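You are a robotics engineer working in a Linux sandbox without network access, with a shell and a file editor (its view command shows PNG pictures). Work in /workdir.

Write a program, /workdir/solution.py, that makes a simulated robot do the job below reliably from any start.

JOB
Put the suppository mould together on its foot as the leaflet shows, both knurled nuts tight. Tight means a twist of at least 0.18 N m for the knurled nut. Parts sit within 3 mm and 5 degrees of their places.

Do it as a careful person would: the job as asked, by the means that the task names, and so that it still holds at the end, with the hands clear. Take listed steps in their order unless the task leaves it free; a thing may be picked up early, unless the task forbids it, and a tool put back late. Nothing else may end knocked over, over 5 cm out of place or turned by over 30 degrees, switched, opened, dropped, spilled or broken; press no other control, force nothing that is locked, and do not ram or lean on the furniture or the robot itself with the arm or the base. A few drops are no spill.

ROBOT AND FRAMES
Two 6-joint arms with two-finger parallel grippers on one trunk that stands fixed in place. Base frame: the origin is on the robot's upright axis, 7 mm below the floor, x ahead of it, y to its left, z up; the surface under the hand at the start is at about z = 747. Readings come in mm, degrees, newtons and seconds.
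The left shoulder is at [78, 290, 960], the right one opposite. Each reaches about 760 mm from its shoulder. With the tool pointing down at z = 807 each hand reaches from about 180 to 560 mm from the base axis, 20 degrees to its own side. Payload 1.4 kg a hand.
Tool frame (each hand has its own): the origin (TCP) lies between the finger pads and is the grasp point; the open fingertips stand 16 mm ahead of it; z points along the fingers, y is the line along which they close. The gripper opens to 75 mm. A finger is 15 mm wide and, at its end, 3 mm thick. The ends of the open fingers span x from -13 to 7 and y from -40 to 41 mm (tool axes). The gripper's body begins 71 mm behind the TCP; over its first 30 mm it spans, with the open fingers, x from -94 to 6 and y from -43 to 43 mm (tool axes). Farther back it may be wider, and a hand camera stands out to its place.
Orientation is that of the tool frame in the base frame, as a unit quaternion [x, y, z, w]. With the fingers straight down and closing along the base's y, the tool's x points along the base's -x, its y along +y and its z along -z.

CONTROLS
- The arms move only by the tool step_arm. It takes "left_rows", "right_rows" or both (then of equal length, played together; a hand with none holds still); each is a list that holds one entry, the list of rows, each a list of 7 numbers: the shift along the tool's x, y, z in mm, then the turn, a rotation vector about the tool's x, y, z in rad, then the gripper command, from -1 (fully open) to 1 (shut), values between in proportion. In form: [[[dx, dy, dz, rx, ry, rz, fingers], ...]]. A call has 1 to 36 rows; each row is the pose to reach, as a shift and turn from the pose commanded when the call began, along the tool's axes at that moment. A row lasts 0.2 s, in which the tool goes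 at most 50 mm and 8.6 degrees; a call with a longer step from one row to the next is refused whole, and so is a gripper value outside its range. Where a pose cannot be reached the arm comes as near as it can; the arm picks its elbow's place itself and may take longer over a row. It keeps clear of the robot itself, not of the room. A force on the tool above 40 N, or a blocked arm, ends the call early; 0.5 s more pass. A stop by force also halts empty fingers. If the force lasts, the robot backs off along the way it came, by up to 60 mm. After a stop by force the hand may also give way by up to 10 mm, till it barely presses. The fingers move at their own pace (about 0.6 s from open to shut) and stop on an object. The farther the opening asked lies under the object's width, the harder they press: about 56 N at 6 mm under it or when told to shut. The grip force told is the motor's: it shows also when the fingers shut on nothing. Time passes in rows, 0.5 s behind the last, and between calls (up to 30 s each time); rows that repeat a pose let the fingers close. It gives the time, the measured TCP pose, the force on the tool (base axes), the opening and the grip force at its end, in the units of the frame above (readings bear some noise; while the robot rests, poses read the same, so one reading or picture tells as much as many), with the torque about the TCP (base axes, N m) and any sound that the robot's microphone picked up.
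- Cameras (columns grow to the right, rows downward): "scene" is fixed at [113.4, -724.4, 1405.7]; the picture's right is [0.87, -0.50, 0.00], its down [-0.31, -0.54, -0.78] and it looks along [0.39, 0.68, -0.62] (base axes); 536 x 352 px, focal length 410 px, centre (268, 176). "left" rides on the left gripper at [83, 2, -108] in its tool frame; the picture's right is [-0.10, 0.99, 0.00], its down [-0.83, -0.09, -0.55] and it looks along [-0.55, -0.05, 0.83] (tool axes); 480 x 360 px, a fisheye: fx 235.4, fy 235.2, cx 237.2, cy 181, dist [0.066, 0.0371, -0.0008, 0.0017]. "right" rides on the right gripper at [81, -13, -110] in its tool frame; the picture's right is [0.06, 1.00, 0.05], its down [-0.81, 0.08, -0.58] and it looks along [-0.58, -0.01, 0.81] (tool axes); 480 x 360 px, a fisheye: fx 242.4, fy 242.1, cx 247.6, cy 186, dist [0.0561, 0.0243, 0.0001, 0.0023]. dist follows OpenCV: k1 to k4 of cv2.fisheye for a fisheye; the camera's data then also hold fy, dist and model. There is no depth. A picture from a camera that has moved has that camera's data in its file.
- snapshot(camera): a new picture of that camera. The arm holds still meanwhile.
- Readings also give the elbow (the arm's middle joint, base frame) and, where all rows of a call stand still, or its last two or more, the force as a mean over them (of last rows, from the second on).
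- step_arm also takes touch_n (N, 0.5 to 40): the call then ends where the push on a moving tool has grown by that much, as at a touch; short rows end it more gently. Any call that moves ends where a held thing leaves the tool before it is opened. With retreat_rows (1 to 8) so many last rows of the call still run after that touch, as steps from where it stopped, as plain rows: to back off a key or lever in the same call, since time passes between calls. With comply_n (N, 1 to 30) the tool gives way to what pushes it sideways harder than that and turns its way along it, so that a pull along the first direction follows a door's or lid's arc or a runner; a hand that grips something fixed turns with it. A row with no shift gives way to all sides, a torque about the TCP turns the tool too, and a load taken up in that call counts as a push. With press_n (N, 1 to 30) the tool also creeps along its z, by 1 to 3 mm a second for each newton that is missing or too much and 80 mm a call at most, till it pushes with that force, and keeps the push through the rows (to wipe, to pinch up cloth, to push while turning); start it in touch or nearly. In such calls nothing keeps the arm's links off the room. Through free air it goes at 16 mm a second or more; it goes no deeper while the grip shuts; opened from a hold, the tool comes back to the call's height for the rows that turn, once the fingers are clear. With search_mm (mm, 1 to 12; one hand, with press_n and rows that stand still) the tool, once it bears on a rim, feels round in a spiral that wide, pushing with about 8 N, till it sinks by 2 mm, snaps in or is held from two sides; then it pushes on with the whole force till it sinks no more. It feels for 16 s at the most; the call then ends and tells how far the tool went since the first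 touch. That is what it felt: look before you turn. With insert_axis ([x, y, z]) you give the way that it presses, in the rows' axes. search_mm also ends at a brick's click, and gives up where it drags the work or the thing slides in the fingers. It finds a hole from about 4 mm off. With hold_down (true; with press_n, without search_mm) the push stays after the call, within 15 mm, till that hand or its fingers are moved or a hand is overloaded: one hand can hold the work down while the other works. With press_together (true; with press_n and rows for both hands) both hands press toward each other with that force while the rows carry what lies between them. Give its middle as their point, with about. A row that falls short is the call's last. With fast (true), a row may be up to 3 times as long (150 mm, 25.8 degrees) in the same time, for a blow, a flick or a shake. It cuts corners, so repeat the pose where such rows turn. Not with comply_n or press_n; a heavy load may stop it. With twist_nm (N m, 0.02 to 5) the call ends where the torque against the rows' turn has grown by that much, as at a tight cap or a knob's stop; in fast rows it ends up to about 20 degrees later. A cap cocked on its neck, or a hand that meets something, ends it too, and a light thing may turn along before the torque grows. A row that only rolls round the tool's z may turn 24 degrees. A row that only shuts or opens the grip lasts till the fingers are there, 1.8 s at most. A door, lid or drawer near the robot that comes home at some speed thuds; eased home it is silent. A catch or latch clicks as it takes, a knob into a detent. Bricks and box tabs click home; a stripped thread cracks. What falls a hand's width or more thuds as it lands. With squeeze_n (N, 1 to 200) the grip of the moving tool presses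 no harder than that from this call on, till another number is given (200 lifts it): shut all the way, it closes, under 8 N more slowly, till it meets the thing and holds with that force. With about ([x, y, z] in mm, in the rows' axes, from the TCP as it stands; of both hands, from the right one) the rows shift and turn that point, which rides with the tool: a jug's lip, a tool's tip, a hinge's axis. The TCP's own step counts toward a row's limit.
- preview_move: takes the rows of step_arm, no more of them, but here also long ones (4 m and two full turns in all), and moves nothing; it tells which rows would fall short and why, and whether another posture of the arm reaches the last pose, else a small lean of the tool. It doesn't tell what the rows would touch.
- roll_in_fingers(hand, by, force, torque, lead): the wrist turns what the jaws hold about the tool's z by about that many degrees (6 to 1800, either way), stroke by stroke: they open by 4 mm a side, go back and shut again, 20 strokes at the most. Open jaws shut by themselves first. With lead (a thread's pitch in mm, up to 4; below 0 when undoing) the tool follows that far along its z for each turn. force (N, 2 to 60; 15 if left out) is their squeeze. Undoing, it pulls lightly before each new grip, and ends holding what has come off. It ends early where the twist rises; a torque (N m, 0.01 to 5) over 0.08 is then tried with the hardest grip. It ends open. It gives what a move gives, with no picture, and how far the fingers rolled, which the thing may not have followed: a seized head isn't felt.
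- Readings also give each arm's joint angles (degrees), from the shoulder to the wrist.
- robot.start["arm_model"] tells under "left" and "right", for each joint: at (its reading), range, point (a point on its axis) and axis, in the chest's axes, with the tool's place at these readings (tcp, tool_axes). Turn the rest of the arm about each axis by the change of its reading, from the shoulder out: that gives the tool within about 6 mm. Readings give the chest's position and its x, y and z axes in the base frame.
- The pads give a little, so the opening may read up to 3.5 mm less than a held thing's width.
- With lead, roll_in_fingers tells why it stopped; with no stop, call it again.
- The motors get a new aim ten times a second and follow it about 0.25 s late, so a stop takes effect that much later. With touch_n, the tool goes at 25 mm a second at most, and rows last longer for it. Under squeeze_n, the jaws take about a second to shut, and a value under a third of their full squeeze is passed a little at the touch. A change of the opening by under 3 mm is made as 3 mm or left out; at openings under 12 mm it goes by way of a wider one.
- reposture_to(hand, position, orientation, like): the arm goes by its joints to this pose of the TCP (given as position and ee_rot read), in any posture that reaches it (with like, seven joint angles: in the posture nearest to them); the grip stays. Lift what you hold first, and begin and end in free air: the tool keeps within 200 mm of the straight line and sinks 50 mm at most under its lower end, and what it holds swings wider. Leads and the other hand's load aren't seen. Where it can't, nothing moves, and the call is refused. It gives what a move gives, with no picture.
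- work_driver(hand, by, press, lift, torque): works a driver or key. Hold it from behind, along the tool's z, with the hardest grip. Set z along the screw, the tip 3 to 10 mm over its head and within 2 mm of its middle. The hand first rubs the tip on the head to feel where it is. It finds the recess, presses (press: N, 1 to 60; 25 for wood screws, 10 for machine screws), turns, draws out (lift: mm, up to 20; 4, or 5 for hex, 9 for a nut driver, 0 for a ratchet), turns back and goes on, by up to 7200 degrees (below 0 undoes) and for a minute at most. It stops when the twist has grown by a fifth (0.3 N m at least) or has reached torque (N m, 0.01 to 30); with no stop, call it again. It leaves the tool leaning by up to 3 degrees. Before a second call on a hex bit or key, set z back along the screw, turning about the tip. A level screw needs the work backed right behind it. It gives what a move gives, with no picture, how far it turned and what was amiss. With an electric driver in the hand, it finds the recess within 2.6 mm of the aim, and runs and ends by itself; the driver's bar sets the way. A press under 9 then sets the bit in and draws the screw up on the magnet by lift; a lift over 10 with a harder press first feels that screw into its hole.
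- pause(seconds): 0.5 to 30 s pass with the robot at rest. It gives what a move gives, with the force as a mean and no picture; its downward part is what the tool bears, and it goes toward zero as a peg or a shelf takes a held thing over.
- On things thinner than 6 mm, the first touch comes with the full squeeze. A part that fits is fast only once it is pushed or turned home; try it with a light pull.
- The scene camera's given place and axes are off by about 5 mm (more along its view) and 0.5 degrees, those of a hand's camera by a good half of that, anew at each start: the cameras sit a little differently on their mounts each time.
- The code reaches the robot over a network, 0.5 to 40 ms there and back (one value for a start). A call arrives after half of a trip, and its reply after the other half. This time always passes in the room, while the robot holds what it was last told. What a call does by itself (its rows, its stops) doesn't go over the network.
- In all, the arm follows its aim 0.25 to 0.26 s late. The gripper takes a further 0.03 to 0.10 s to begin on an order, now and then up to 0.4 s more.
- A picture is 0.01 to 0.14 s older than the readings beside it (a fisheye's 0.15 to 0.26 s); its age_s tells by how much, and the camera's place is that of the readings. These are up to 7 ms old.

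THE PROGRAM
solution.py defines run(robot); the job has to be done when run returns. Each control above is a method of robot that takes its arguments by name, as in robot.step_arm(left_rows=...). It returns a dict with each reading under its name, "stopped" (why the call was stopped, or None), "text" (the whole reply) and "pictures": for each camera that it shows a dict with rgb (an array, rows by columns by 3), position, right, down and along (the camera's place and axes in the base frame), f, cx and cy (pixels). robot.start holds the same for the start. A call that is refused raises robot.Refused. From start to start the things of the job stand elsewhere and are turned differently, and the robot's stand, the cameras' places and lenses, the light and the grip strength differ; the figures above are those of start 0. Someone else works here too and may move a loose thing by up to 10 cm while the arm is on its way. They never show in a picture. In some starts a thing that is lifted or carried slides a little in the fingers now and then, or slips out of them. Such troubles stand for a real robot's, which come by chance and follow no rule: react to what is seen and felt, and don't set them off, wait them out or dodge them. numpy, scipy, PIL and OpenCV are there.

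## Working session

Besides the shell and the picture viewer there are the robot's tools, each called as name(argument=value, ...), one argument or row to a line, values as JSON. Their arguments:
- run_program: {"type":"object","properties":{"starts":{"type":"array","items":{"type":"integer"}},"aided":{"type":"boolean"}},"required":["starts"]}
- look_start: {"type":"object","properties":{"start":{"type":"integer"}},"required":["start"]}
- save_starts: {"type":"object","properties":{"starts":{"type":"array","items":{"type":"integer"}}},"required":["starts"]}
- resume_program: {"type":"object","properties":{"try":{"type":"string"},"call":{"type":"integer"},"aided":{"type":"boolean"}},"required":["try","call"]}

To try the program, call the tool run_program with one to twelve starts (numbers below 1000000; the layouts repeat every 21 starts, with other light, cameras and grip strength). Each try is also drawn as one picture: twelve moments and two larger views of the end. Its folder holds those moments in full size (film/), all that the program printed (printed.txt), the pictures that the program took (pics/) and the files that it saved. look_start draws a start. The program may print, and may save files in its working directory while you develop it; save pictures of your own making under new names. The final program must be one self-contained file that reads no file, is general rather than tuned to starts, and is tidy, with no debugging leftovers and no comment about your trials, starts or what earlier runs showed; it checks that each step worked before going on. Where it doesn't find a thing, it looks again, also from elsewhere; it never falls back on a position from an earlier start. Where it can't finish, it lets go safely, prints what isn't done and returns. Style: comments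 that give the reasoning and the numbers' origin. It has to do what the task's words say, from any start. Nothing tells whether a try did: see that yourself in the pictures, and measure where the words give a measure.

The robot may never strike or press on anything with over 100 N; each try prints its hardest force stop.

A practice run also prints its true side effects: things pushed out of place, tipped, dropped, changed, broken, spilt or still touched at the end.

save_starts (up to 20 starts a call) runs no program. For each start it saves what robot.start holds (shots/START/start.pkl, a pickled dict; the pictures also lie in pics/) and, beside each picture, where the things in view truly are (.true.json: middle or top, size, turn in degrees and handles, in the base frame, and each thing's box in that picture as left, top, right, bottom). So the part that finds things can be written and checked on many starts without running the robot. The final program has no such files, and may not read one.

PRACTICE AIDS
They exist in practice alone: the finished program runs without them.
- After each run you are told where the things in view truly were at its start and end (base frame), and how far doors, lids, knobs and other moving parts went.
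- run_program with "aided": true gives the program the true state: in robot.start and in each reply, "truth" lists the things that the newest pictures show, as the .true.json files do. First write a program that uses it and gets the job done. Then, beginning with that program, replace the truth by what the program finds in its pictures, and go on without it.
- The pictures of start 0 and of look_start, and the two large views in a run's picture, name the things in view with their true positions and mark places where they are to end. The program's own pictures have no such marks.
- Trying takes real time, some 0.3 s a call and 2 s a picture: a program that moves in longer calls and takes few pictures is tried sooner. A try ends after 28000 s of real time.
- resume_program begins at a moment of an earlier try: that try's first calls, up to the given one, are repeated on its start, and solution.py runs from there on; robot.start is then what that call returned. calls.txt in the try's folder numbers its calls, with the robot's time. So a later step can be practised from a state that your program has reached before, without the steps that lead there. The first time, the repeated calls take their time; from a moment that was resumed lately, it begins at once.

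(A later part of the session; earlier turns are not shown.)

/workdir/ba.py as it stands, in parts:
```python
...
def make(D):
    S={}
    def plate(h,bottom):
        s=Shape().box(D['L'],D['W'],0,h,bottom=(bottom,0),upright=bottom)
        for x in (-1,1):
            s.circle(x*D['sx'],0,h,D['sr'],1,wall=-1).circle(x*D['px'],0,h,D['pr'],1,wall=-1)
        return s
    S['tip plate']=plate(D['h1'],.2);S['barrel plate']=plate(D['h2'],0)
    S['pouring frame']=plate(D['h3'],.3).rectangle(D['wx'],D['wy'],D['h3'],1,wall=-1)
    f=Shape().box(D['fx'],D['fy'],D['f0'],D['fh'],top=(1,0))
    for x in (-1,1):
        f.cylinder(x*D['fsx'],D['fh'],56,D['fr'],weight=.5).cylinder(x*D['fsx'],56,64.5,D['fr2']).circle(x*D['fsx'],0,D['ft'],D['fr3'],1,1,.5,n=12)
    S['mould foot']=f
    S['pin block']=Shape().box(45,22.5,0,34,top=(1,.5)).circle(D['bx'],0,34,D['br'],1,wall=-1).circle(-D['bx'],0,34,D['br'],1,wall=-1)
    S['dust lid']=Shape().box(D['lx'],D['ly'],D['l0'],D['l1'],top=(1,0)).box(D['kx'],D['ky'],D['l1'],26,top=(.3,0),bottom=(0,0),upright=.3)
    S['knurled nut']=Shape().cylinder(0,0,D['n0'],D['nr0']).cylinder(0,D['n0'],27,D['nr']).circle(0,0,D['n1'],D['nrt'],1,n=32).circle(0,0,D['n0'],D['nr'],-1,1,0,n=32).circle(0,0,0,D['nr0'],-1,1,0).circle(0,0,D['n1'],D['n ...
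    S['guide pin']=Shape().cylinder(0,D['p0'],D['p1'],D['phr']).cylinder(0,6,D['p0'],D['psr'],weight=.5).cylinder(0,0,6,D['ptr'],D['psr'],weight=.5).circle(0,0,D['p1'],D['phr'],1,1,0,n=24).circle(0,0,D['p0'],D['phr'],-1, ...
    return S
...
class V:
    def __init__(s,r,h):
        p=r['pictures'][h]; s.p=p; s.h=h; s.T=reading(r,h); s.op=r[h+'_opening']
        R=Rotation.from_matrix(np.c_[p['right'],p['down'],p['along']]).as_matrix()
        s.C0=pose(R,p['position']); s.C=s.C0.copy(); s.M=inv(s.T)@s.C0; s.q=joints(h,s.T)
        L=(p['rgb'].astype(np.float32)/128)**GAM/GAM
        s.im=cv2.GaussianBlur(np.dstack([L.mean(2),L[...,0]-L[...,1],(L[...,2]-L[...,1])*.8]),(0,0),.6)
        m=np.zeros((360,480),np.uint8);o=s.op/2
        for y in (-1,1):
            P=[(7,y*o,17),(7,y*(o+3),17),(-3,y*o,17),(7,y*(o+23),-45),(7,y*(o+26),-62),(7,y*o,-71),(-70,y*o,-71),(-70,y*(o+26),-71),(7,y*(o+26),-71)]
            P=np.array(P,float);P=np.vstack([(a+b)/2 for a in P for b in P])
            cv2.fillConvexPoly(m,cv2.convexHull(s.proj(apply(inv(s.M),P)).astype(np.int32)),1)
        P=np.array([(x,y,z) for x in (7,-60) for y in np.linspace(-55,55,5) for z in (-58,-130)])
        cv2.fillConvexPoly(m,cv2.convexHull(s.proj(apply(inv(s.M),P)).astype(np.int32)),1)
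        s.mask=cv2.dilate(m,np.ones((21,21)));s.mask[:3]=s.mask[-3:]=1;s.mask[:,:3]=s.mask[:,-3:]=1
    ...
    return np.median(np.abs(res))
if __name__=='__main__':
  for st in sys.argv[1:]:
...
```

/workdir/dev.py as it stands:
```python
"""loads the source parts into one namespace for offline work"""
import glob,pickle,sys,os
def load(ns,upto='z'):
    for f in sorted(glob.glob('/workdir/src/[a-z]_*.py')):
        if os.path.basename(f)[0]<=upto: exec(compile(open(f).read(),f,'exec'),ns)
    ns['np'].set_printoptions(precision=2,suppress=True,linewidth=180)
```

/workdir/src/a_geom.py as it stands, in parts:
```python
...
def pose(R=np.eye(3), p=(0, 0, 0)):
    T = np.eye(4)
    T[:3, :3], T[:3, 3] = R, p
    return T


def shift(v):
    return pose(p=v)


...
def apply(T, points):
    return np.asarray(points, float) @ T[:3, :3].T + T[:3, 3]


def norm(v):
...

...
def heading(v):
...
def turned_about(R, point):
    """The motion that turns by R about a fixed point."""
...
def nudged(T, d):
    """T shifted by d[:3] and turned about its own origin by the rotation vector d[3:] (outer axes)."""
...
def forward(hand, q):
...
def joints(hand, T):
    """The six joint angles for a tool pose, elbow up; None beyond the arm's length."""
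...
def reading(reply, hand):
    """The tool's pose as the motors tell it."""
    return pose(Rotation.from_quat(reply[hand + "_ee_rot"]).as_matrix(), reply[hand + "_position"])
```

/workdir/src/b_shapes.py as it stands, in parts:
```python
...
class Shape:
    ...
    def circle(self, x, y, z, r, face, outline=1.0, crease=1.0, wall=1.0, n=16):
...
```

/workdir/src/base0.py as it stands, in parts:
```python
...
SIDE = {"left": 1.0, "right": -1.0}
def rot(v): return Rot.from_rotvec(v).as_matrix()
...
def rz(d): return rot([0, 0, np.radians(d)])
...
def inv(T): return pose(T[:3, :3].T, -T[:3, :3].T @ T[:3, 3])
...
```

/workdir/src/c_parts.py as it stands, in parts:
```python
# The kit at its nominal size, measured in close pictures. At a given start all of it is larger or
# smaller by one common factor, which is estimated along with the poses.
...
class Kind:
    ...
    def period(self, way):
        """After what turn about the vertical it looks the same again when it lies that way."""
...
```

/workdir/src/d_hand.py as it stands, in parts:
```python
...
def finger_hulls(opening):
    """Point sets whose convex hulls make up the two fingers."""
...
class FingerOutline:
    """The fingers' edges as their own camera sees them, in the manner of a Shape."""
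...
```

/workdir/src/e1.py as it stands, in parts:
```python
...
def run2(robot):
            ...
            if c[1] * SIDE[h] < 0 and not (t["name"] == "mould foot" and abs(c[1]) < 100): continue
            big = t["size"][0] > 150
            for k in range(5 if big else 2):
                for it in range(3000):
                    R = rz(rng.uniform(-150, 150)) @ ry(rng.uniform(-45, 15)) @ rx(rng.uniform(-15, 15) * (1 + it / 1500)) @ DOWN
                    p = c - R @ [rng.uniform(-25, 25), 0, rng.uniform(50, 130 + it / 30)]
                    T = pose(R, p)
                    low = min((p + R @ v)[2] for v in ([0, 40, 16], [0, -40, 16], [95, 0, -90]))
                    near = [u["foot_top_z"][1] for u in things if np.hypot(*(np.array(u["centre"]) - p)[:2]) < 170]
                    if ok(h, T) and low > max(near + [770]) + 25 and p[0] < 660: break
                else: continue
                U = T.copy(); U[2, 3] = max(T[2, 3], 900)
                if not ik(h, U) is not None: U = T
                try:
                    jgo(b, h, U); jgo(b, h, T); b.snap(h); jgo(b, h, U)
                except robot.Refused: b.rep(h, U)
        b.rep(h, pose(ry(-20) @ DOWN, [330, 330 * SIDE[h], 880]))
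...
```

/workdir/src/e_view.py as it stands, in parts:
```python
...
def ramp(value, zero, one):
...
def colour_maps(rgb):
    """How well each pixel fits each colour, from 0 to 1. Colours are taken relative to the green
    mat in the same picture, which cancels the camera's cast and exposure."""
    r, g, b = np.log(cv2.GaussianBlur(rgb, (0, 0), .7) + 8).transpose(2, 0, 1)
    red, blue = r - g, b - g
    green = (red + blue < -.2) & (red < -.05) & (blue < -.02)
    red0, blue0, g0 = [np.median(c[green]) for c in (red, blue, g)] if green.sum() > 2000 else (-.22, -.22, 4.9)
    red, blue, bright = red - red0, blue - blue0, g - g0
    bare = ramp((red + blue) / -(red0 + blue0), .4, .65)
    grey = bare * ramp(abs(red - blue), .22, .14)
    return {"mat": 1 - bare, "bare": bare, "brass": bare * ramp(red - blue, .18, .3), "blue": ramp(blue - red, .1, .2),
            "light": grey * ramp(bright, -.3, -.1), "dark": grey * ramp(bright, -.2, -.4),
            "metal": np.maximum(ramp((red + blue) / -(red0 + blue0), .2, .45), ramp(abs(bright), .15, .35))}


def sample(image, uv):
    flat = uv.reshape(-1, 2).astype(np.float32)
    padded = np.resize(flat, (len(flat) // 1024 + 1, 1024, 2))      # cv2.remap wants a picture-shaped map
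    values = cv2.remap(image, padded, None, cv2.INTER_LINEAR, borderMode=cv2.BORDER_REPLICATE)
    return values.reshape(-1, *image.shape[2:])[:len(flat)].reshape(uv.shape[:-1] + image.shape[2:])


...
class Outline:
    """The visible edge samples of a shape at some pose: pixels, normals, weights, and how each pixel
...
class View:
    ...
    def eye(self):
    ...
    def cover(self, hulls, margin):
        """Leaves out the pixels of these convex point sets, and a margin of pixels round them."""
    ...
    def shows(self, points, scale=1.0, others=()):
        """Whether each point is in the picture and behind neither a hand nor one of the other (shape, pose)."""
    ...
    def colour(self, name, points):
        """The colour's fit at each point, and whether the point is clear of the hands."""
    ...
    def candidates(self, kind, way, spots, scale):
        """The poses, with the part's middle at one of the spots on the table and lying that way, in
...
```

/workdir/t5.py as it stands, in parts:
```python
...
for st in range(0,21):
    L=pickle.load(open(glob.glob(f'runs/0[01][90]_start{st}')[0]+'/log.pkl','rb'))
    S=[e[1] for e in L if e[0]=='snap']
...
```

View /workdir/v/m.png

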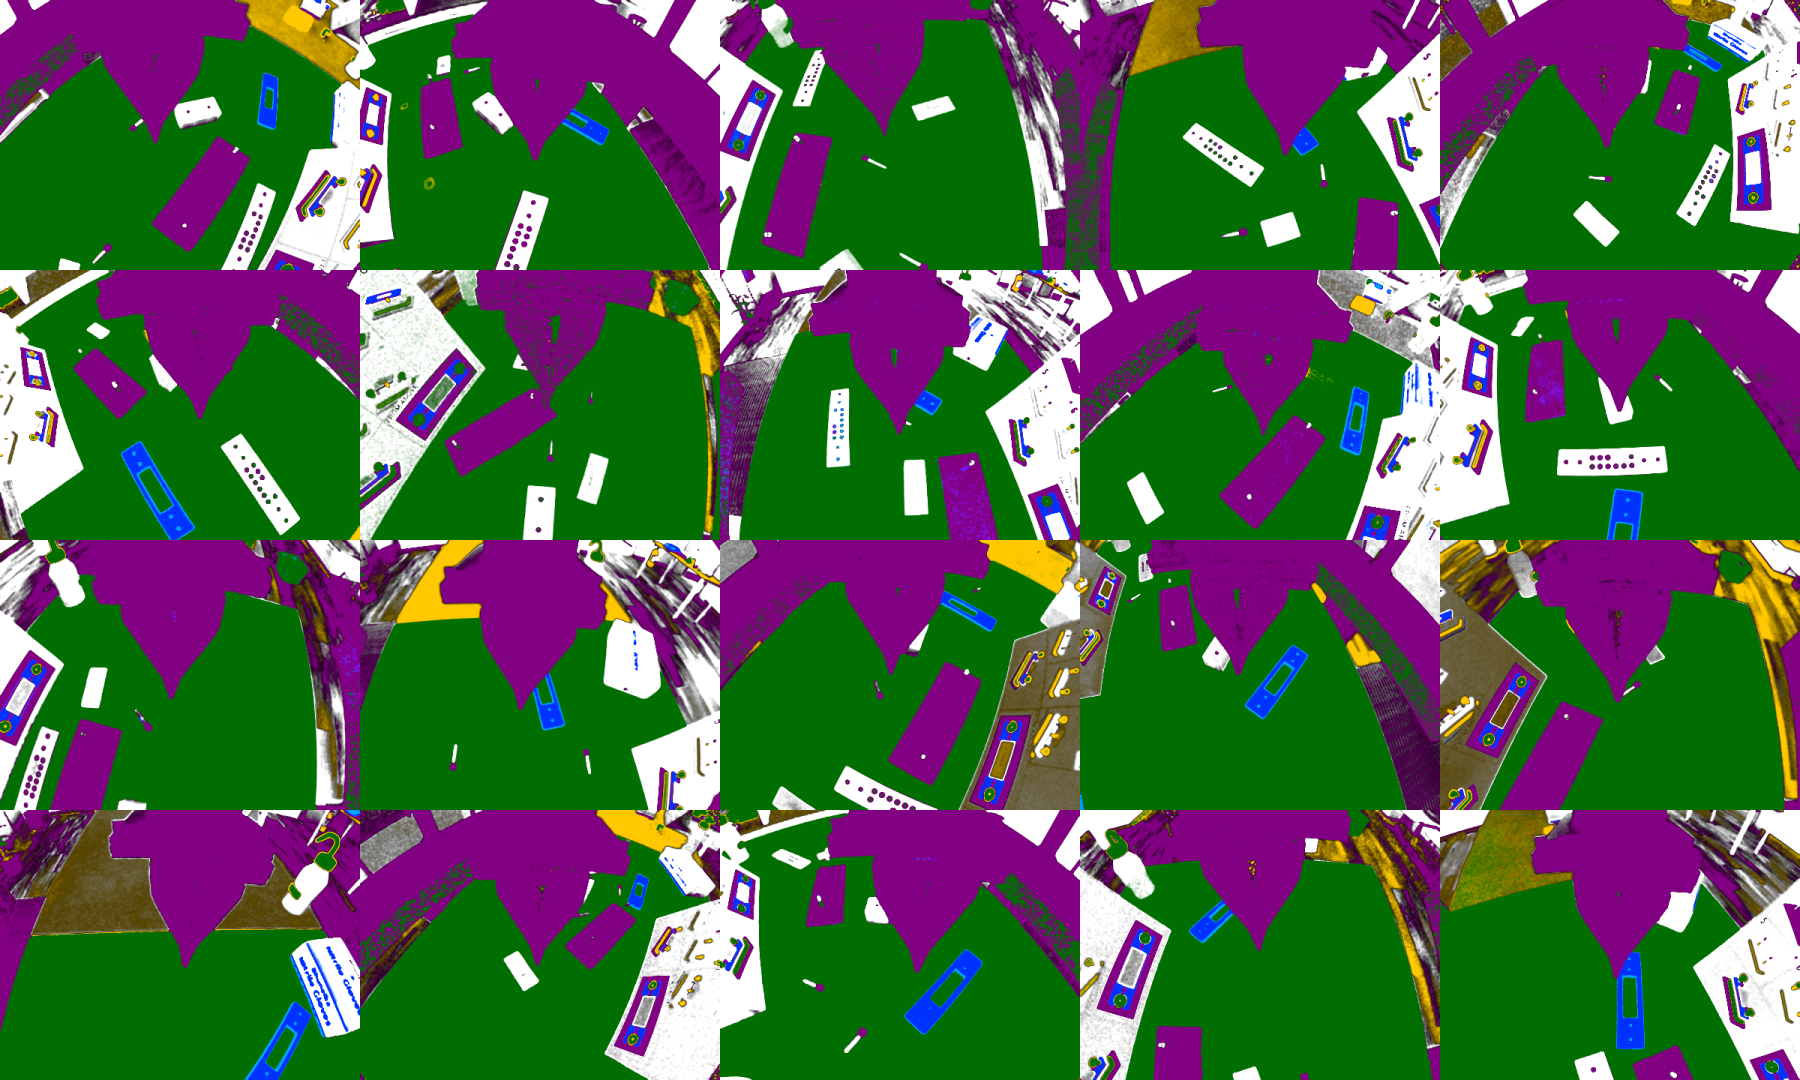

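```bash
cd /workdir && python3 - <<'EOF'
s=open('/workdir/src/e_view.py').read()
a=s.index("    bare = ramp((red + blue)");b=s.index("def sample(")
s=s[:a]+'''    paler = (red + blue) / -(red0 + blue0)      # 0 for the mat's green, about 1 for grey
    brass, azure = ramp(red - blue, .24, .36) * ramp(red, .12, .2), ramp(blue - red, .1, .2) * ramp(blue, .12, .2)
    bare = np.maximum.reduce([ramp(paler, .35, .6), brass, azure])
    grey = bare * (1 - brass) * ramp(blue - red, .3, .2)
    return {"mat": 1 - bare, "bare": bare, "brass": brass, "blue": azure, "light": grey * ramp(bright, -.3, -.1),
            "dark": grey * ramp(bright, -.2, -.4), "metal": np.maximum(ramp(paler, .2, .45), ramp(abs(bright), .15, .35))}


'''+s[b:]
open('/workdir/src/e_view.py','w').write(s)
EOF
cat > src/f_world.py <<'EOF'


# ----------------------------------------------------------------------------------------------
# What is where: one Kalman filter over the parts' poses and the errors in the arms' readings
# ----------------------------------------------------------------------------------------------

# An arm's hidden errors (degrees, mm): mean and spread over many bundle adjustments of its pictures.
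ARM_ERRORS = {"zero": ([0] * 6, [.4, .7, .6, 2.0, 1.6, 2.0]),          # the joints' zero points
              "stand": ([0, 0, 0, 0, -.5, 0], [8, 3, 3, .3, .5, .3]),  # shift and turn of the shoulder
              "mount": ([0] * 6, [2.8, 2.8, 2.8, .3, .3, .3]),         # shift and turn of the camera
              "play": ([.27], [.1]),                                   # backlash of the first joint
              "drift": ([0] * 6, [.1, .1, .1, .15, .15, .15])}         # the rest; it changes as the arm moves
MIDPLANE = shift([0, .5, 0])            # the fingers meet half a millimetre beside the TCP


class Part:
    """One thing of the kit. Its pose T is relative to its holder: "table", a hand or the foot; None if lost."""

    def __init__(self, kind, slot):
        self.kind, self.name, self.slot = kind, kind.name, slot
        self.holder, self.T, self.trust = None, np.eye(4), 0


class World:
    def __init__(self, arms):
        self.arms = arms
        self.x, self.spread = np.zeros(0), np.zeros(0)
        self.scale_slot, self.table_slot = self.reserve([1.0], [.04]), self.reserve([741.0], [7.0])
        self.arm_slots = {hand: {name: self.reserve(*e) for name, e in ARM_ERRORS.items()} for hand in SIDE}
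        self.parts = [Part(kind, self.reserve([0] * 6, [0] * 6)) for kind in KINDS.values() for _ in range(kind.count)]
        self.P = np.diag(self.spread ** 2)
        self.foot = self.parts[0]
        self.state = arms.state()
        self.mounts = {}
        for hand in SIDE:
            picture = arms.robot.start["pictures"][hand]
            axes = Rotation.from_matrix(np.c_[picture["right"], picture["down"], picture["along"]]).as_matrix()
            self.mounts[hand] = inv(reading(arms.robot.start, hand) @ MIDPLANE) @ pose(axes, picture["position"])

    def reserve(self, mean, spread):
        self.x, self.spread = np.r_[self.x, mean], np.r_[self.spread, spread]
        return np.arange(len(self.x) - len(mean), len(self.x))

    def named(self, name):
        return [part for part in self.parts if part.name == name]

    @property
    def scale(self):
        return self.x[self.scale_slot[0]]

    @property
    def table(self):
        return self.x[self.table_slot[0]]

    # ---- frames ------------------------------------------------------------------------------

    def error(self, hand, name):
        return self.x[self.arm_slots[hand][name]]

    def stand(self, hand):
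        e = self.error(hand, "stand")
        return shift(e[:3]) @ turned_about(rot(np.radians(e[3:])), SHOULDER[hand])

    def joint_error(self, hand, swung):
        return self.error(hand, "zero") + self.error(hand, "drift") - np.eye(6)[0] * swung * self.error(hand, "play")

    def tool(self, hand):
        """Where the tool truly is."""
        arm = self.state[hand]
        return self.stand(hand) @ forward(hand, arm.q + self.joint_error(hand, arm.swung)) @ MIDPLANE

    def camera(self, hand):
        e = self.error(hand, "mount")
        return self.tool(hand) @ nudged(self.mounts[hand], np.r_[e[:3], np.radians(e[3:])])

    def frame(self, holder):
        if isinstance(holder, Part):
            return self.frame(holder.holder) @ nudged(holder.T, self.x[holder.slot])
        return shift(self.table * Z) if holder == "table" else self.tool(holder)

    def slots_of(self, holder):
        if isinstance(holder, Part):
            return np.r_[holder.slot, self.slots_of(holder.holder)]
        return self.table_slot if holder == "table" else np.concatenate(list(self.arm_slots[holder].values()))

    def sensitivity(self, frame, holder):
        """How frame(holder) shifts and turns with each entry of the state."""
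        T, J = frame(holder), np.zeros((6, len(self.x)))
        for i in self.slots_of(holder):
            self.x[i] += 1e-4
            J[:, i] = gap(frame(holder), T) / 1e-4
            self.x[i] -= 1e-4
        return J

    # ---- changes -----------------------------------------------------------------------------

    def follow_arms(self):
        """Takes over the newest readings. What is known of the drift fades over some 15 degrees of motion."""
        state = self.arms.state()
        for hand in SIDE:
            moved, slot = norm(state[hand].q - self.state[hand].q), self.arm_slots[hand]["drift"]
            kept = np.exp(-moved / 15 - .1 * min(moved, 1))
            self.x[slot] *= kept
            self.P[slot] *= kept
            self.P[:, slot] *= kept
            self.P[slot, slot] += (1 - kept ** 2) * self.spread[slot] ** 2
        self.state = state

    def put(self, part, holder, T, mm, degrees, pivot=None):
        """Notes that a part is now held by holder at about T (base frame)."""
        part.holder, part.T, self.x[part.slot] = holder, inv(self.frame(holder)) @ T, 0
        self.P[part.slot], self.P[:, part.slot] = 0, 0
        self.doubt(part, mm, degrees, pivot)

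    def doubt(self, part, mm, degrees, pivot=None):
        """Notes that a part may have shifted and turned so much, along and about its holder's axes."""
        pivot = apply(part.T, part.kind.middle) if pivot is None else pivot
        spread = np.diag(np.r_[np.broadcast_to(mm, 3), np.radians(np.broadcast_to(degrees, 3))])
        spread[:3, 3:] = np.cross(spread[3:, 3:], part.T[:3, 3] - pivot).T
        self.P[np.ix_(part.slot, part.slot)] += spread @ spread.T

    def lay(self, part, T, mm, degrees):
        """Notes that a part lies on the table at about T, in the nearest of the ways in which it can lie."""
        kind = part.kind
        way = max(kind.ways, key=lambda w: -abs(w[2, 2] - T[2, 2]) if kind.round else w[2, :3] @ T[2, :3])
        level = 2 if abs(way[2, 2]) < .9 else 0
        R = rz(heading(T[:3, level]) - heading(way[:3, level])) @ way[:3, :3]
        origin = apply(T, kind.middle * self.scale) - R @ kind.middle * self.scale
        self.put(part, "table", pose(R, [*origin[:2], self.table + way[2, 3] * self.scale]),
                 [mm, mm, .15], [.05, .05, degrees if kind.period(way) > 1 else 0])

    def unsettle(self, part, mm, degrees):
        """Notes that a part may have slid so far on whatever it lies on."""
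        self.doubt(part, [mm, mm, 0], [0, 0, degrees if part.kind.period(part.T) > 1 else 0])

    # ---- looking -----------------------------------------------------------------------------

    def others(self, part):
        return [(p.kind.shape, self.frame(p)) for p in self.parts if p.holder and p is not part]

    def fit(self, view, holder, shape, others=(), reach=25):
        """Fits a shape that rides on holder's frame to the view, as far as the state's uncertainty allows."""
        view.camera, T = self.camera(view.hand), self.frame(holder)
        G = np.vstack([self.sensitivity(self.frame, holder) - view.sensitivity, np.eye(len(self.x))[self.scale_slot]])
        G[:3] -= np.cross(view.sensitivity[3:].T, T[:3, 3] - view.eye).T
        fit = view.fit(shape, T, self.scale, G @ self.P @ G.T, others, reach)
        if fit:
            fit.G = G
        return fit

    def absorb(self, fit):
        PG = self.P @ fit.G.T
        gain = PG @ np.linalg.inv(np.eye(7) + fit.information @ fit.G @ PG)
        self.x += gain @ fit.pull
        self.P -= gain @ fit.information @ PG.T
        self.P = (self.P + self.P.T) / 2
        for part in self.parts:
            part.T, self.x[part.slot] = nudged(part.T, self.x[part.slot]), 0

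    def examine(self, view, part, reach=25):
        """The fit of a part where it is believed to be, with a verdict from 0 to 1 on whether it is there."""
        others = self.others(part)
        fit = self.fit(view, part, part.kind.shape, others, reach)
        if fit:
            likeness = view.likeness(part.kind, fit.T, fit.scale, others)
            fit.verdict = fit.support * ramp(likeness, .1, .6) * ramp(fit.surprise, 12, 6)
        return fit

    def view(self, hand, picture):
        view = View(picture, hand, self.state)
        self.stage(view)
        for h, arm in self.state.items():
            hulls = finger_hulls(arm.opening) + HAND_BODY + (HAND_CAMERA if h != hand else [])
            view.cover([apply(self.tool(h), hull) for hull in hulls], 3)
        return view

    def stage(self, view):
        view.camera, view.sensitivity = self.camera(view.hand), self.sensitivity(self.camera, view.hand)

    def measure_mount(self, hand, picture):
        """The open fingers are in every picture, and they tell how the camera sits on its bracket."""
        view = View(picture, hand, self.state)
        self.stage(view)
        G = np.vstack([-view.sensitivity, np.zeros(len(self.x))]) * np.isin(np.arange(len(self.x)), self.arm_slots[hand]["mount"])
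        G[:3] += np.cross(G[3:6].T, self.tool(hand)[:3, 3] - view.eye).T
        fit = view.fit(FingerOutline(self.state[hand].opening), self.tool(hand), 1.0, G @ self.P @ G.T)
        fit.G = G
        if fit.support > .5:
            self.absorb(fit)
        return fit.support > .5

    def track(self, view):
        """Refines all that the view shows. view.seen gets the parts found in their places, view.missed
        those that should have been."""
        view.seen, view.missed = {}, []
        for part in self.parts:
            if not part.holder:
                continue
            fit = self.examine(view, part)
            trace("track", view, part, fit)  #DEV
            if fit and fit.verdict > .55 and (fit.share > .3 or fit.size > 40):
                self.absorb(fit)
                view.seen[part] = fit
                part.trust = min(part.trust + 1, 3)
            elif fit and fit.verdict < .4 and fit.share > .6:
                view.missed.append(part)
        for part in view.missed:
            part.trust -= 1
            if part.holder == "table" and (part.trust <= 0 or self.vacated(view, part)):
                part.holder = None

    def vacated(self, view, part):
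        """Whether the view shows plain mat where the part was."""
        points = apply(self.frame(part), next(iter(part.kind.probes.values())) * self.scale)
        return np.mean(np.prod(view.colour("mat", points), 0)) > .5

    def discover(self, view):
        """Looks for the lost parts all over the table."""
        for kind in KINDS.values():
            for way in kind.ways:
                if all(part.holder for part in self.named(kind.name)):
                    break
                view.camera = self.camera(view.hand)
                step = 3 if kind.round else 5
                spots = np.mgrid[130:830:step, -760:620:step, 0:1].reshape(3, -1).T + self.table * Z
                for T in view.candidates(kind, way, spots, self.scale):
                    lost = [part for part in self.named(kind.name) if not part.holder]
                    if lost:
                        self.adopt(view, min(lost, key=lambda part: norm(part.T[:2, 3] - T[:2, 3])), T)

    def adopt(self, view, part, T):
        """Takes a candidate for the part if its edges fit well and no other part is there."""
        middle = apply(T, part.kind.middle * self.scale)
        if not view.shows(middle[None], self.scale, self.others(part))[0] and view.shows(middle[None])[0]:
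            return
        self.lay(part, T, 100, 20)
        fit = self.examine(view, part, reach=8)
        trace("adopt", view, part, fit)  #DEV
        if fit and fit.verdict > .7 and fit.share > .7:
            self.absorb(fit)
            view.seen[part], part.trust = fit, 1
        else:
            part.holder = None
EOF
cat > off.py <<'EOF'
"""offline replay of survey logs"""
from dev import *
import time
load(globals(),'f')
LOG=[]
def trace(tag,view,part,fit): LOG.append((tag,view,part,fit))
NAMES={'mould foot':'foot','dust lid':'lid','knurled nut':'nut'}
class FakeArms:
    def __init__(s,L): s.robot=SimpleNamespace(start=L[0][1]); s.st={}; s.set(L[0][1])
    def set(s,r):
        for h in SIDE:
            q=joints(h,reading(r,h)); sw=s.st[h].swung if h in s.st else 0
            if h in s.st: sw=np.clip(sw+(q[0]-s.st[h].q[0])/.27,-1,1)
            s.st[h]=SimpleNamespace(q=q,swung=sw,opening=r[h+'_opening'])
    def state(s): return dict(s.st)
def overlay(w,v,k=1):
    im=cv2.resize(v.lens['rgb'][...,::-1],None,fx=k,fy=k,interpolation=cv2.INTER_CUBIC).copy()
    m=cv2.resize(v.clear,None,fx=k,fy=k)<.5; im[m]=im[m]*.7+[40,0,0]
    v.camera=w.camera(v.hand)
    for p in w.parts:
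        if p.holder:
            o=Outline(v,p.kind.shape,w.frame(p),w.scale,w.others(p))
            for u in o.uv: cv2.circle(im,tuple(np.round((u+.5)*k-.5).astype(int)),1 if k>2 else 0,(0,0,255) if p in v.seen else (255,255,0),-1)
    return im[::-1,::-1]
def things_of(L):
    things={}
    for e in L:
        for t in e[1].get('truth',[]): things.setdefault(tuple(t['centre']),t)
    return list(things.values())
def report(w,things):
    E=[];s=''
    for p in w.parts:
        ts=[t for t in things if NAMES.get(t['name'],t['name'])==p.name]
        if not p.holder: s+=f' MISSING {p.name}';continue
        T=w.frame(p);c=apply(T,p.kind.middle*w.scale)
        if not ts: continue
        t=min(ts,key=lambda t:norm(t['centre']-c));e=(c-t['centre'])[:2];E.append(e)
        if norm(e)>20: s+=f' WRONG {p.name} {c}'
        if p.trust<2: s+=f' weak {p.name}'
        if abs(np.degrees(np.arccos(T[2,2]))-t['tilt'])>8: s+=f' TILT {p.name}'
    sc=np.mean([t['size'][0]/184 for t in things if t['name'] in PLATES]);z=np.mean([t['foot_top_z'][0] for t in things if t['name'] in PLATES])
    E=np.array(E);return f'scale {w.scale-sc:+.3f} z {w.table-z:+.1f} off {np.median(E,0)} rms {norm(E-np.median(E,0)).mean():.1f}'+s
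def replay(run,out=None):
    L=pickle.load(open(run+'/log.pkl','rb'));A=FakeArms(L);w=World(A);ims=[]
    for h in SIDE:
        if not w.measure_mount(h,L[0][1]['pictures'][h]): print('mount failed',h)
    for e in L[1:]:
        A.set(e[1]);w.follow_arms()
        if e[0]=='snap':
            for h,pic in e[1]['pictures'].items():
                if h=='scene': continue
                if w.state[h].opening>70 and len(ims)<12: w.measure_mount(h,pic)
                v=w.view(h,pic);v.n=len(ims);w.track(v);w.discover(v);ims.append(overlay(w,v))
    if out:
        while len(ims)%5: ims.append(ims[0]*0)
        cv2.imwrite(out,np.vstack([np.hstack(ims[i:i+5]) for i in range(0,len(ims),5)]))
    return w,things_of(L)
if __name__=='__main__':
    for st in sys.argv[1:]:
        t=time.time();LOG.clear();w,things=replay(glob.glob(f'runs/0[01][90]_start{st}')[0],f'v/s{st}.png')
        print(st,f'{time.time()-t:.0f}s',report(w,things),flush=True)
        if os.environ.get('V'):
            for tag,v,p,f in LOG:
                if f and (os.environ['V'] in ('1',p.name)): print(v.n,tag,p.name,f.T[:3,3].round(),f'sup {f.support:.2f} ver {f.verdict:.2f} share {f.share:.2f} size {f.size:.0f} sur {f.surprise:.1f} sc {f.scale:.3f}')
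EOF
export OMP_NUM_THREADS=1 OPENBLAS_NUM_THREADS=1; V=1 python3 off.py 15
```

```text
15 5s scale -0.014 z +2.9 off [7.2  1.26] rms 17.0 MISSING barrel plate WRONG lid [ 534.38 -599.08  761.93] weak nut TILT nut weak guide pin
0 adopt foot [ 515. -280.  745.] sup 0.70 ver 0.70 share 0.76 size 101 sur 0.7 sc 0.994
0 adopt barrel plate [ 549. -562.  725.] sup 0.70 ver 0.70 share 1.00 size 82 sur 1.5 sc 0.995
0 adopt barrel plate [ 464. -620.  722.] sup 0.31 ver 0.25 share 0.86 size 69 sur 0.5 sc 0.991
0 adopt barrel plate [ 548. -561.  724.] sup 0.60 ver 0.60 share 1.00 size 82 sur 1.3 sc 0.998
0 adopt lid [ 523. -601.  740.] sup 0.71 ver 0.71 share 1.00 size 32 sur 0.4 sc 0.998
0 adopt pin block [ 506. -582.  740.] sup 0.63 ver 0.58 share 1.00 size 52 sur 1.3 sc 1.003
0 adopt pin block [ 477. -597.  740.] sup 0.35 ver 0.24 share 0.91 size 47 sur 0.9 sc 0.999
0 adopt pin block [ 517. -544.  740.] sup 0.53 ver 0.49 share 1.00 size 52 sur 1.3 sc 0.999
0 adopt pin block [ 507. -479.  763.] sup 0.42 ver 0.40 share 0.74 size 42 sur 0.8 sc 0.998
0 adopt pin block [ 470. -579.  763.] sup 0.15 ver 0.13 share 1.00 size 54 sur 0.8 sc 0.999
0 adopt pin block [ 482. -571.  763.] sup 0.50 ver 0.50 share 1.00 size 53 sur 0.9 sc 1.000
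0 adopt pin block [ 367. -258.  803.] sup 0.95 ver 0.95 share 1.00 size 69 sur 4.4 sc 0.985
0 adopt nut [ 215. -335.  753.] sup 0.65 ver 0.65 share 0.31 size 13 sur 0.0 sc 0.986
0 adopt nut [ 475. -523.  767.] sup 0.44 ver 0.44 share 1.00 size 32 sur 0.4 sc 0.985
0 adopt nut [ 201. -326.  767.] sup 0.58 ver 0.58 share 0.50 size 27 sur 0.4 sc 0.986
0 adopt nut [ 479. -524.  761.] sup 0.43 ver 0.43 share 1.00 size 39 sur 0.5 sc 0.985
0 adopt nut [ 226. -339.  761.] sup 0.46 ver 0.46 share 0.22 size 14 sur 1.0 sc 0.985
0 adopt nut [ 220. -335.  782.] sup 0.45 ver 0.45 share 0.48 size 11 sur 0.0 sc 0.986
0 adopt guide pin [302. -90. 756.] sup 0.89 ver 0.89 share 1.00 size 32 sur 0.4 sc 0.989
0 adopt guide pin [ 385. -175.  756.] sup 0.92 ver 0.92 share 1.00 size 27 sur 0.5 sc 0.990
1 track foot [ 489. -295.  753.] sup 0.64 ver 0.64 share 0.48 size 74 sur 3.9 sc 0.974
1 track lid [ 533. -583.  755.] sup 0.44 ver 0.44 share 0.58 size 22 sur 1.0 sc 0.978
1 track pin block [ 364. -254.  791.] sup 0.45 ver 0.45 share 0.68 size 39 sur 5.0 sc 1.018
1 track guide pin [273. -91. 758.] sup 0.29 ver 0.29 share 1.00 size 33 sur 3.4 sc 0.990
1 track guide pin [ 356. -175.  761.] sup 0.17 ver 0.09 share 1.00 size 33 sur 0.4 sc 0.971
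1 adopt tip plate [464.  31. 763.] sup 0.99 ver 0.99 share 0.58 size 52 sur 1.6 sc 0.967
1 adopt tip plate [471.  42. 761.] sup 0.64 ver 0.64 share 0.55 size 49 sur 1.7 sc 0.970
1 adopt tip plate [497.  10. 757.] sup 0.23 ver 0.23 share 0.47 size 45 sur 1.3 sc 0.973
1 adopt barrel plate [ 550. -521.  741.] sup 0.96 ver 0.96 share 0.65 size 65 sur 1.4 sc 0.976
1 adopt barrel plate [ 563. -474.  741.] sup 0.58 ver 0.58 share 0.79 size 79 sur 1.0 sc 0.975
1 adopt barrel plate [ 578. -492.  740.] sup 0.35 ver 0.35 share 0.72 size 71 sur 0.4 sc 0.973
1 adopt nut [ 209. -333.  758.] sup 0.76 ver 0.76 share 1.00 size 52 sur 0.3 sc 0.971
1 adopt nut [415. -33. 758.] sup 0.30 ver 0.30 share 1.00 size 41 sur 0.2 sc 0.970
1 adopt nut [440. -22. 758.] sup 0.37 ver 0.37 share 1.00 size 39 sur 0.2 sc 0.971
1 adopt nut [456.  33. 758.] sup 0.56 ver 0.56 share 0.94 size 34 sur 0.1 sc 0.971
1 adopt nut [ 456. -471.  772.] sup 0.79 ver 0.79 share 1.00 size 26 sur 0.9 sc 0.971
1 adopt guide pin [279. -88. 761.] sup 0.73 ver 0.73 share 1.00 size 32 sur 0.4 sc 0.971
1 adopt guide pin [ 362. -168.  761.] sup 0.85 ver 0.85 share 1.00 size 33 sur 0.5 sc 0.971
2 track foot [ 491. -280.  753.] sup 0.44 ver 0.44 share 0.50 size 84 sur 2.2 sc 0.981
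2 track pin block [ 369. -255.  795.] sup 0.18 ver 0.18 share 0.94 size 78 sur 3.3 sc 0.991
2 track guide pin [283. -77. 755.] sup 0.75 ver 0.75 share 1.00 size 37 sur 3.0 sc 0.995
2 track guide pin [ 366. -163.  757.] sup 0.18 ver 0.18 share 1.00 size 37 sur 0.9 sc 0.998
2 adopt tip plate [466.  39. 756.] sup 1.00 ver 1.00 share 0.45 size 51 sur 0.6 sc 0.993
2 adopt tip plate [490.  26. 754.] sup 0.22 ver 0.22 share 0.50 size 54 sur 1.0 sc 0.996
2 adopt tip plate [466.  39. 756.] sup 1.00 ver 1.00 share 0.45 size 51 sur 1.0 sc 0.993
2 adopt barrel plate [ 416. -240.  736.] sup 0.11 ver 0.05 share 0.91 size 119 sur 0.4 sc 0.997
2 adopt barrel plate [ 662. -205.  736.] sup 0.48 ver 0.48 share 0.48 size 43 sur 0.1 sc 0.995
2 adopt barrel plate [ 436. -321.  736.] sup 0.15 ver 0.15 share 0.56 size 72 sur 0.6 sc 0.996
2 adopt pouring frame [624.  -3. 755.] sup 1.00 ver 1.00 share 0.31 size 41 sur 0.5 sc 0.994
2 adopt pin block [ 693. -138.  755.] sup 0.55 ver 0.55 share 0.73 size 35 sur 0.2 sc 0.994
2 adopt pin block [ 385. -286.  755.] sup 0.32 ver 0.32 share 1.00 size 83 sur 0.7 sc 0.994
2 adopt pin block [ 669. -167.  754.] sup 0.45 ver 0.45 share 0.59 size 32 sur 1.5 sc 0.996
2 adopt pin block [ 363. -296.  777.] sup 0.36 ver 0.36 share 1.00 size 77 sur 0.6 sc 0.992
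2 adopt pin block [ 693. -117.  777.] sup 0.48 ver 0.48 share 0.76 size 34 sur 0.3 sc 0.994
2 adopt pin block [ 645. -160.  777.] sup 0.60 ver 0.60 share 0.59 size 34 sur 0.5 sc 0.994
2 adopt pin block [ 364. -245.  800.] sup 0.99 ver 0.99 share 1.00 size 84 sur 2.1 sc 0.984
2 adopt guide pin [ 363. -165.  760.] sup 0.81 ver 0.81 share 1.00 size 37 sur 0.4 sc 0.984
3 track foot [ 505. -285.  753.] sup 0.77 ver 0.77 share 0.08 size 10 sur 2.9 sc 1.002
3 track pin block [ 365. -249.  801.] sup 0.16 ver 0.13 share 0.60 size 34 sur 0.3 sc 0.987
3 track guide pin [285. -79. 754.] sup 0.25 ver 0.06 share 1.00 size 29 sur 3.5 sc 1.009
3 track guide pin [ 368. -165.  760.] sup 0.26 ver 0.17 share 1.00 size 26 sur 1.9 sc 0.986
3 adopt tip plate [483.  54. 758.] sup 0.98 ver 0.98 share 0.63 size 77 sur 1.8 sc 0.991
3 adopt tip plate [470.  33. 757.] sup 0.66 ver 0.66 share 0.65 size 81 sur 1.4 sc 0.990
3 adopt tip plate [461.  18. 757.] sup 0.56 ver 0.56 share 0.72 size 90 sur 1.4 sc 0.990
3 adopt barrel plate [ 391. -320.  739.] sup 0.49 ver 0.49 share 0.54 size 42 sur 0.1 sc 0.985
3 adopt barrel plate [ 411. -376.  739.] sup 0.04 ver 0.01 share 0.15 size 11 sur 0.4 sc 0.984
3 adopt barrel plate [ 380. -260.  739.] sup 0.31 ver 0.28 share 0.79 size 64 sur 0.4 sc 0.985
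3 adopt pouring frame [706.  54. 757.] sup 0.36 ver 0.35 share 0.66 size 76 sur 0.8 sc 0.985
3 adopt pouring frame [644.  13. 758.] sup 0.65 ver 0.65 share 0.46 size 55 sur 0.6 sc 0.985
3 adopt pouring frame [671.  32. 757.] sup 0.55 ver 0.55 share 0.63 size 74 sur 0.4 sc 0.985
3 adopt pin block [ 383. -274.  757.] sup 0.72 ver 0.72 share 0.67 size 35 sur 0.2 sc 0.986
3 adopt pin block [801. 131. 757.] sup 0.63 ver 0.63 share 0.58 size 25 sur 1.1 sc 0.985
3 adopt pin block [ 401. -249.  757.] sup 0.51 ver 0.51 share 0.67 size 38 sur 0.2 sc 0.983
3 adopt pin block [ 367. -274.  779.] sup 0.64 ver 0.64 share 0.64 size 32 sur 0.5 sc 0.984
3 adopt pin block [ 398. -244.  779.] sup 0.50 ver 0.50 share 0.58 size 33 sur 0.5 sc 0.984
3 adopt pin block [732. 117. 779.] sup 0.20 ver 0.13 share 0.64 size 31 sur 1.8 sc 0.984
3 adopt pin block [ 359. -184.  801.] sup 0.29 ver 0.26 share 0.77 size 47 sur 0.5 sc 0.984
3 adopt pin block [785. 168. 801.] sup 0.44 ver 0.44 share 0.78 size 34 sur 0.9 sc 0.984
3 adopt pin block [ 375. -183.  801.] sup 0.30 ver 0.27 share 0.89 size 53 sur 0.4 sc 0.984
3 adopt guide pin [289. -69. 760.] sup 0.78 ver 0.78 share 1.00 size 30 sur 0.2 sc 0.985
3 adopt guide pin [ 377. -146.  760.] sup 0.88 ver 0.88 share 1.00 size 26 sur 0.4 sc 0.986
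4 track foot [ 510. -286.  748.] sup 0.87 ver 0.87 share 0.49 size 74 sur 4.4 sc 1.020
4 track nut [ 210. -334.  749.] sup 0.26 ver 0.22 share 1.00 size 41 sur 0.8 sc 1.018
4 track guide pin [286. -79. 751.] sup 0.56 ver 0.56 share 1.00 size 36 sur 3.6 sc 1.023
4 track guide pin [ 375. -157.  754.] sup 0.28 ver 0.16 share 1.00 size 31 sur 0.8 sc 1.022
4 adopt tip plate [486.  42. 752.] sup 1.00 ver 1.00 share 0.39 size 68 sur 1.4 sc 1.024
4 adopt tip plate [486.  42. 752.] sup 1.00 ver 1.00 share 0.39 size 68 sur 1.4 sc 1.024
4 adopt tip plate [386.  20. 751.] sup 0.54 ver 0.54 share 0.34 size 58 sur 0.1 sc 1.022
4 adopt barrel plate [ 377. -285.  732.] sup 0.16 ver 0.15 share 1.00 size 108 sur 0.1 sc 1.023
4 adopt barrel plate [ 687. -219.  733.] sup 0.53 ver 0.53 share 0.92 size 93 sur 0.5 sc 1.023
4 adopt barrel plate [ 375. -254.  732.] sup 0.13 ver 0.10 share 1.00 size 114 sur 0.5 sc 1.023
4 adopt pouring frame [651.  -4. 752.] sup 0.81 ver 0.81 share 1.00 size 182 sur 1.0 sc 1.023
4 adopt pin block [ 375. -297.  750.] sup 0.37 ver 0.37 share 1.00 size 66 sur 0.1 sc 1.023
4 adopt pin block [ 695. -172.  750.] sup 0.51 ver 0.51 share 1.00 size 63 sur 0.3 sc 1.023
4 adopt pin block [ 359. -312.  750.] sup 0.33 ver 0.33 share 1.00 size 60 sur 0.6 sc 1.022
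4 adopt pin block [743.  67. 773.] sup 0.34 ver 0.34 share 0.83 size 50 sur 0.9 sc 1.023
4 adopt pin block [758. 100. 773.] sup 0.26 ver 0.26 share 0.76 size 43 sur 0.9 sc 1.023
4 adopt pin block [ 366. -284.  773.] sup 0.35 ver 0.35 share 1.00 size 60 sur 0.5 sc 1.022
4 adopt pin block [ 377. -251.  796.] sup 0.93 ver 0.93 share 1.00 size 69 sur 0.9 sc 1.022
4 adopt nut [ 219. -328.  750.] sup 0.82 ver 0.82 share 1.00 size 42 sur 0.2 sc 1.022
4 adopt guide pin [ 380. -165.  753.] sup 0.83 ver 0.83 share 1.00 size 32 sur 0.1 sc 1.022
5 track foot [ 502. -288.  749.] sup 0.38 ver 0.38 share 0.55 size 99 sur 2.3 sc 1.021
5 track lid [ 545. -594.  749.] sup 0.69 ver 0.69 share 0.50 size 20 sur 2.2 sc 1.024
5 track pin block [ 378. -252.  795.] sup 0.00 ver 0.00 share 0.56 size 40 sur 0.0 sc 1.024
5 track nut [ 220. -329.  749.] sup 0.13 ver 0.05 share 1.00 size 48 sur 0.8 sc 1.025
5 track nut [ 469. -484.  763.] sup 0.06 ver 0.00 share 0.40 size 12 sur 0.1 sc 1.024
5 adopt barrel plate [ 551. -548.  731.] sup 0.59 ver 0.59 share 0.56 size 58 sur 0.2 sc 1.024
5 adopt barrel plate [ 394. -274.  731.] sup 0.52 ver 0.52 share 0.37 size 56 sur 0.6 sc 1.024
5 adopt barrel plate [ 636. -509.  731.] sup 0.28 ver 0.19 share 1.00 size 99 sur 0.4 sc 1.024
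5 adopt nut [ 210. -342.  749.] sup 0.80 ver 0.80 share 1.00 size 47 sur 0.1 sc 1.024
6 track lid [ 540. -592.  749.] sup 0.57 ver 0.57 share 1.00 size 49 sur 2.0 sc 1.020
6 track pin block [ 377. -251.  797.] sup 0.02 ver 0.02 share 0.55 size 27 sur 0.1 sc 1.020
6 track nut [ 209. -343.  750.] sup 0.20 ver 0.14 share 1.00 size 37 sur 1.2 sc 1.020
6 track nut [ 468. -483.  765.] sup 0.02 ver 0.02 share 0.23 size 7 sur 0.2 sc 1.020
6 adopt barrel plate [ 464. -627.  733.] sup 0.35 ver 0.24 share 0.73 size 91 sur 0.1 sc 1.020
6 adopt barrel plate [ 553. -546.  733.] sup 0.57 ver 0.57 share 0.45 size 46 sur 0.1 sc 1.020
6 adopt barrel plate [ 464. -610.  732.] sup 0.26 ver 0.20 share 0.69 size 86 sur 0.2 sc 1.020
6 adopt nut [ 201. -351.  751.] sup 0.82 ver 0.82 share 1.00 size 37 sur 0.1 sc 1.020
7 track foot [ 503. -286.  750.] sup 0.34 ver 0.34 share 0.66 size 108 sur 2.1 sc 1.020
7 track pin block [ 374. -253.  797.] sup 0.23 ver 0.23 share 1.00 size 65 sur 2.2 sc 1.021
7 track nut [ 203. -348.  749.] sup 0.38 ver 0.38 share 1.00 size 40 sur 2.3 sc 1.019
7 track nut [ 469. -483.  765.] sup 0.02 ver 0.00 share 0.57 size 29 sur 0.4 sc 1.021
7 track guide pin [288. -76. 755.] sup 0.25 ver 0.00 share 1.00 size 17 sur 1.1 sc 1.019
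7 adopt barrel plate [ 550. -538.  733.] sup 0.44 ver 0.44 share 0.38 size 59 sur 0.6 sc 1.020
7 adopt barrel plate [ 381. -205.  733.] sup 0.23 ver 0.18 share 0.76 size 77 sur 0.5 sc 1.020
7 adopt barrel plate [ 646. -491.  733.] sup 0.17 ver 0.07 share 0.55 size 82 sur 0.4 sc 1.020
7 adopt pin block [ 361. -254.  751.] sup 0.22 ver 0.22 share 0.96 size 61 sur 0.0 sc 1.020
7 adopt pin block [ 336. -260.  751.] sup 0.28 ver 0.28 share 1.00 size 63 sur 0.2 sc 1.020
7 adopt pin block [ 357. -235.  751.] sup 0.38 ver 0.34 share 1.00 size 63 sur 0.4 sc 1.019
7 adopt pin block [ 338. -285.  774.] sup 0.37 ver 0.37 share 1.00 size 59 sur 0.2 sc 1.020
7 adopt pin block [ 536. -487.  774.] sup 0.26 ver 0.26 share 0.50 size 38 sur 1.0 sc 1.020
7 adopt pin block [ 362. -265.  774.] sup 0.21 ver 0.21 share 1.00 size 62 sur 1.0 sc 1.020
7 adopt pin block [ 372. -265.  797.] sup 0.87 ver 0.87 share 1.00 size 66 sur 1.5 sc 1.021
7 adopt nut [ 214. -350.  750.] sup 0.76 ver 0.76 share 1.00 size 41 sur 0.1 sc 1.021
7 adopt guide pin [ 162. -365.  754.] sup 0.07 ver 0.07 share 1.00 size 23 sur 0.0 sc 1.021
7 adopt guide pin [281. -98. 754.] sup 0.99 ver 0.99 share 1.00 size 18 sur 0.2 sc 1.021
8 track foot [ 508. -293.  751.] sup 0.76 ver 0.76 share 0.58 size 103 sur 4.0 sc 1.026
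8 track pouring frame [653.  -6. 746.] sup 0.36 ver 0.36 share 1.00 size 165 sur 1.1 sc 1.026
8 track pin block [ 375. -256.  790.] sup 0.86 ver 0.86 share 1.00 size 66 sur 5.9 sc 1.029
8 track nut [ 214. -340.  746.] sup 0.65 ver 0.65 share 1.00 size 40 sur 2.1 sc 1.028
8 track guide pin [284. -88. 751.] sup 0.95 ver 0.95 share 1.00 size 24 sur 1.5 sc 1.027
8 track guide pin [ 380. -168.  751.] sup 0.57 ver 0.57 share 1.00 size 29 sur 0.8 sc 1.027
8 adopt tip plate [500.  62. 748.] sup 0.68 ver 0.68 share 0.66 size 67 sur 0.4 sc 1.027
8 adopt tip plate [487.  41. 748.] sup 1.00 ver 1.00 share 0.58 size 60 sur 0.5 sc 1.027
8 adopt tip plate [516.  86. 748.] sup 0.53 ver 0.50 share 0.76 size 76 sur 0.5 sc 1.027
8 adopt barrel plate [799.  62. 728.] sup 0.61 ver 0.61 share 0.89 size 83 sur 0.8 sc 1.027
8 adopt barrel plate [809. 117. 729.] sup 0.47 ver 0.47 share 0.61 size 52 sur 0.4 sc 1.027
8 adopt barrel plate [ 771. -128.  729.] sup 0.33 ver 0.33 share 1.00 size 118 sur 0.6 sc 1.027
8 adopt pouring frame [649.  -9. 749.] sup 0.83 ver 0.83 share 1.00 size 167 sur 2.3 sc 1.027
9 track pouring frame [695.   4. 769.] sup 0.53 ver 0.53 share 0.35 size 33 sur 1.9 sc 1.027
9 adopt tip plate [473.  51. 738.] sup 1.00 ver 1.00 share 0.53 size 53 sur 0.7 sc 1.027
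9 adopt tip plate [474.  51. 738.] sup 1.00 ver 1.00 share 0.53 size 53 sur 1.2 sc 1.027
9 adopt tip plate [494.  27. 729.] sup 0.36 ver 0.36 share 0.49 size 46 sur 1.9 sc 1.028
9 adopt barrel plate [638. 294. 729.] sup 0.30 ver 0.30 share 0.55 size 38 sur 0.7 sc 1.027
9 adopt barrel plate [605. 313. 729.] sup 0.15 ver 0.15 share 0.52 size 36 sur 0.3 sc 1.027
9 adopt barrel plate [556. 321. 726.] sup 0.11 ver 0.09 share 0.60 size 44 sur 0.5 sc 1.027
10 track foot [ 491. -282.  738.] sup 0.86 ver 0.86 share 0.89 size 77 sur 1.8 sc 1.029
10 track pin block [ 376. -259.  788.] sup 0.97 ver 0.97 share 0.54 size 26 sur 2.7 sc 1.029
10 track guide pin [284. -84. 748.] sup 0.85 ver 0.85 share 1.00 size 22 sur 1.6 sc 1.029
10 track guide pin [ 380. -164.  748.] sup 0.50 ver 0.50 share 1.00 size 21 sur 0.6 sc 1.028
10 adopt tip plate [485.  43. 745.] sup 1.00 ver 1.00 share 0.56 size 54 sur 0.6 sc 1.029
10 adopt tip plate [485.  43. 745.] sup 1.00 ver 1.00 share 0.56 size 54 sur 1.3 sc 1.029
10 adopt tip plate [501.  66. 745.] sup 0.77 ver 0.77 share 0.47 size 45 sur 1.2 sc 1.029
10 adopt barrel plate [231. 368. 726.] sup 0.12 ver 0.11 share 0.66 size 97 sur 0.4 sc 1.029
10 adopt barrel plate [536. 296. 726.] sup 0.05 ver 0.03 share 0.48 size 44 sur 0.4 sc 1.029
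11 track pouring frame [651.  -2. 751.] sup 0.98 ver 0.98 share 0.30 size 31 sur 1.4 sc 1.028
11 adopt tip plate [478.  47. 756.] sup 1.00 ver 1.00 share 0.95 size 105 sur 3.1 sc 1.029
11 adopt barrel plate [407. 331. 727.] sup 0.17 ver 0.17 share 0.57 size 78 sur 0.6 sc 1.029
11 adopt barrel plate [363. 341. 727.] sup 0.54 ver 0.54 share 0.43 size 60 sur 0.6 sc 1.029
11 adopt barrel plate [512. 309. 727.] sup 0.51 ver 0.00 share 0.33 size 38 sur 0.4 sc 1.029
12 track foot [ 501. -295.  744.] sup 0.33 ver 0.33 share 0.97 size 146 sur 3.6 sc 1.030
12 track tip plate [475.  35. 746.] sup 0.48 ver 0.48 share 0.11 size 14 sur 2.8 sc 1.031
12 track pouring frame [645. -13. 744.] sup 0.63 ver 0.63 share 0.44 size 55 sur 2.6 sc 1.030
12 track pin block [ 367. -257.  799.] sup 0.98 ver 0.98 share 0.61 size 50 sur 5.7 sc 1.029
12 track guide pin [282. -83. 748.] sup 0.43 ver 0.43 share 1.00 size 37 sur 0.5 sc 1.029
12 track guide pin [ 377. -163.  749.] sup 0.25 ver 0.25 share 1.00 size 36 sur 1.2 sc 1.028
12 adopt barrel plate [ 673. -220.  726.] sup 0.48 ver 0.48 share 1.00 size 88 sur 0.8 sc 1.029
13 track tip plate [487.  36. 747.] sup 0.99 ver 0.99 share 0.62 size 97 sur 4.0 sc 1.032
13 track pouring frame [648. -10. 742.] sup 1.00 ver 1.00 share 0.81 size 153 sur 3.3 sc 1.032
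13 adopt barrel plate [721. 277. 725.] sup 0.36 ver 0.36 share 0.75 size 64 sur 0.6 sc 1.032
13 adopt barrel plate [655. 289. 725.] sup 0.36 ver 0.36 share 0.49 size 43 sur 1.1 sc 1.032
13 adopt barrel plate [706. 280. 725.] sup 0.40 ver 0.40 share 0.63 size 54 sur 1.1 sc 1.032
15 track nut [ 204. -330.  732.] sup 0.74 ver 0.56 share 1.00 size 20 sur 3.3 sc 1.032
16 track pouring frame [655.  -5. 747.] sup 0.98 ver 0.98 share 0.26 size 27 sur 2.3 sc 1.033
17 track tip plate [491.  45. 745.] sup 0.96 ver 0.96 share 0.85 size 108 sur 3.4 sc 1.035
17 track pouring frame [651.  -6. 744.] sup 1.00 ver 1.00 share 1.00 size 169 sur 0.4 sc 1.035
17 adopt barrel plate [ 681. -224.  725.] sup 0.48 ver 0.48 share 1.00 size 71 sur 0.6 sc 1.035
17 adopt barrel plate [ 753. -134.  725.] sup 0.16 ver 0.10 share 0.78 size 73 sur 0.9 sc 1.035
17 adopt barrel plate [ 766. -165.  725.] sup 0.43 ver 0.43 share 0.76 size 65 sur 0.2 sc 1.035
```

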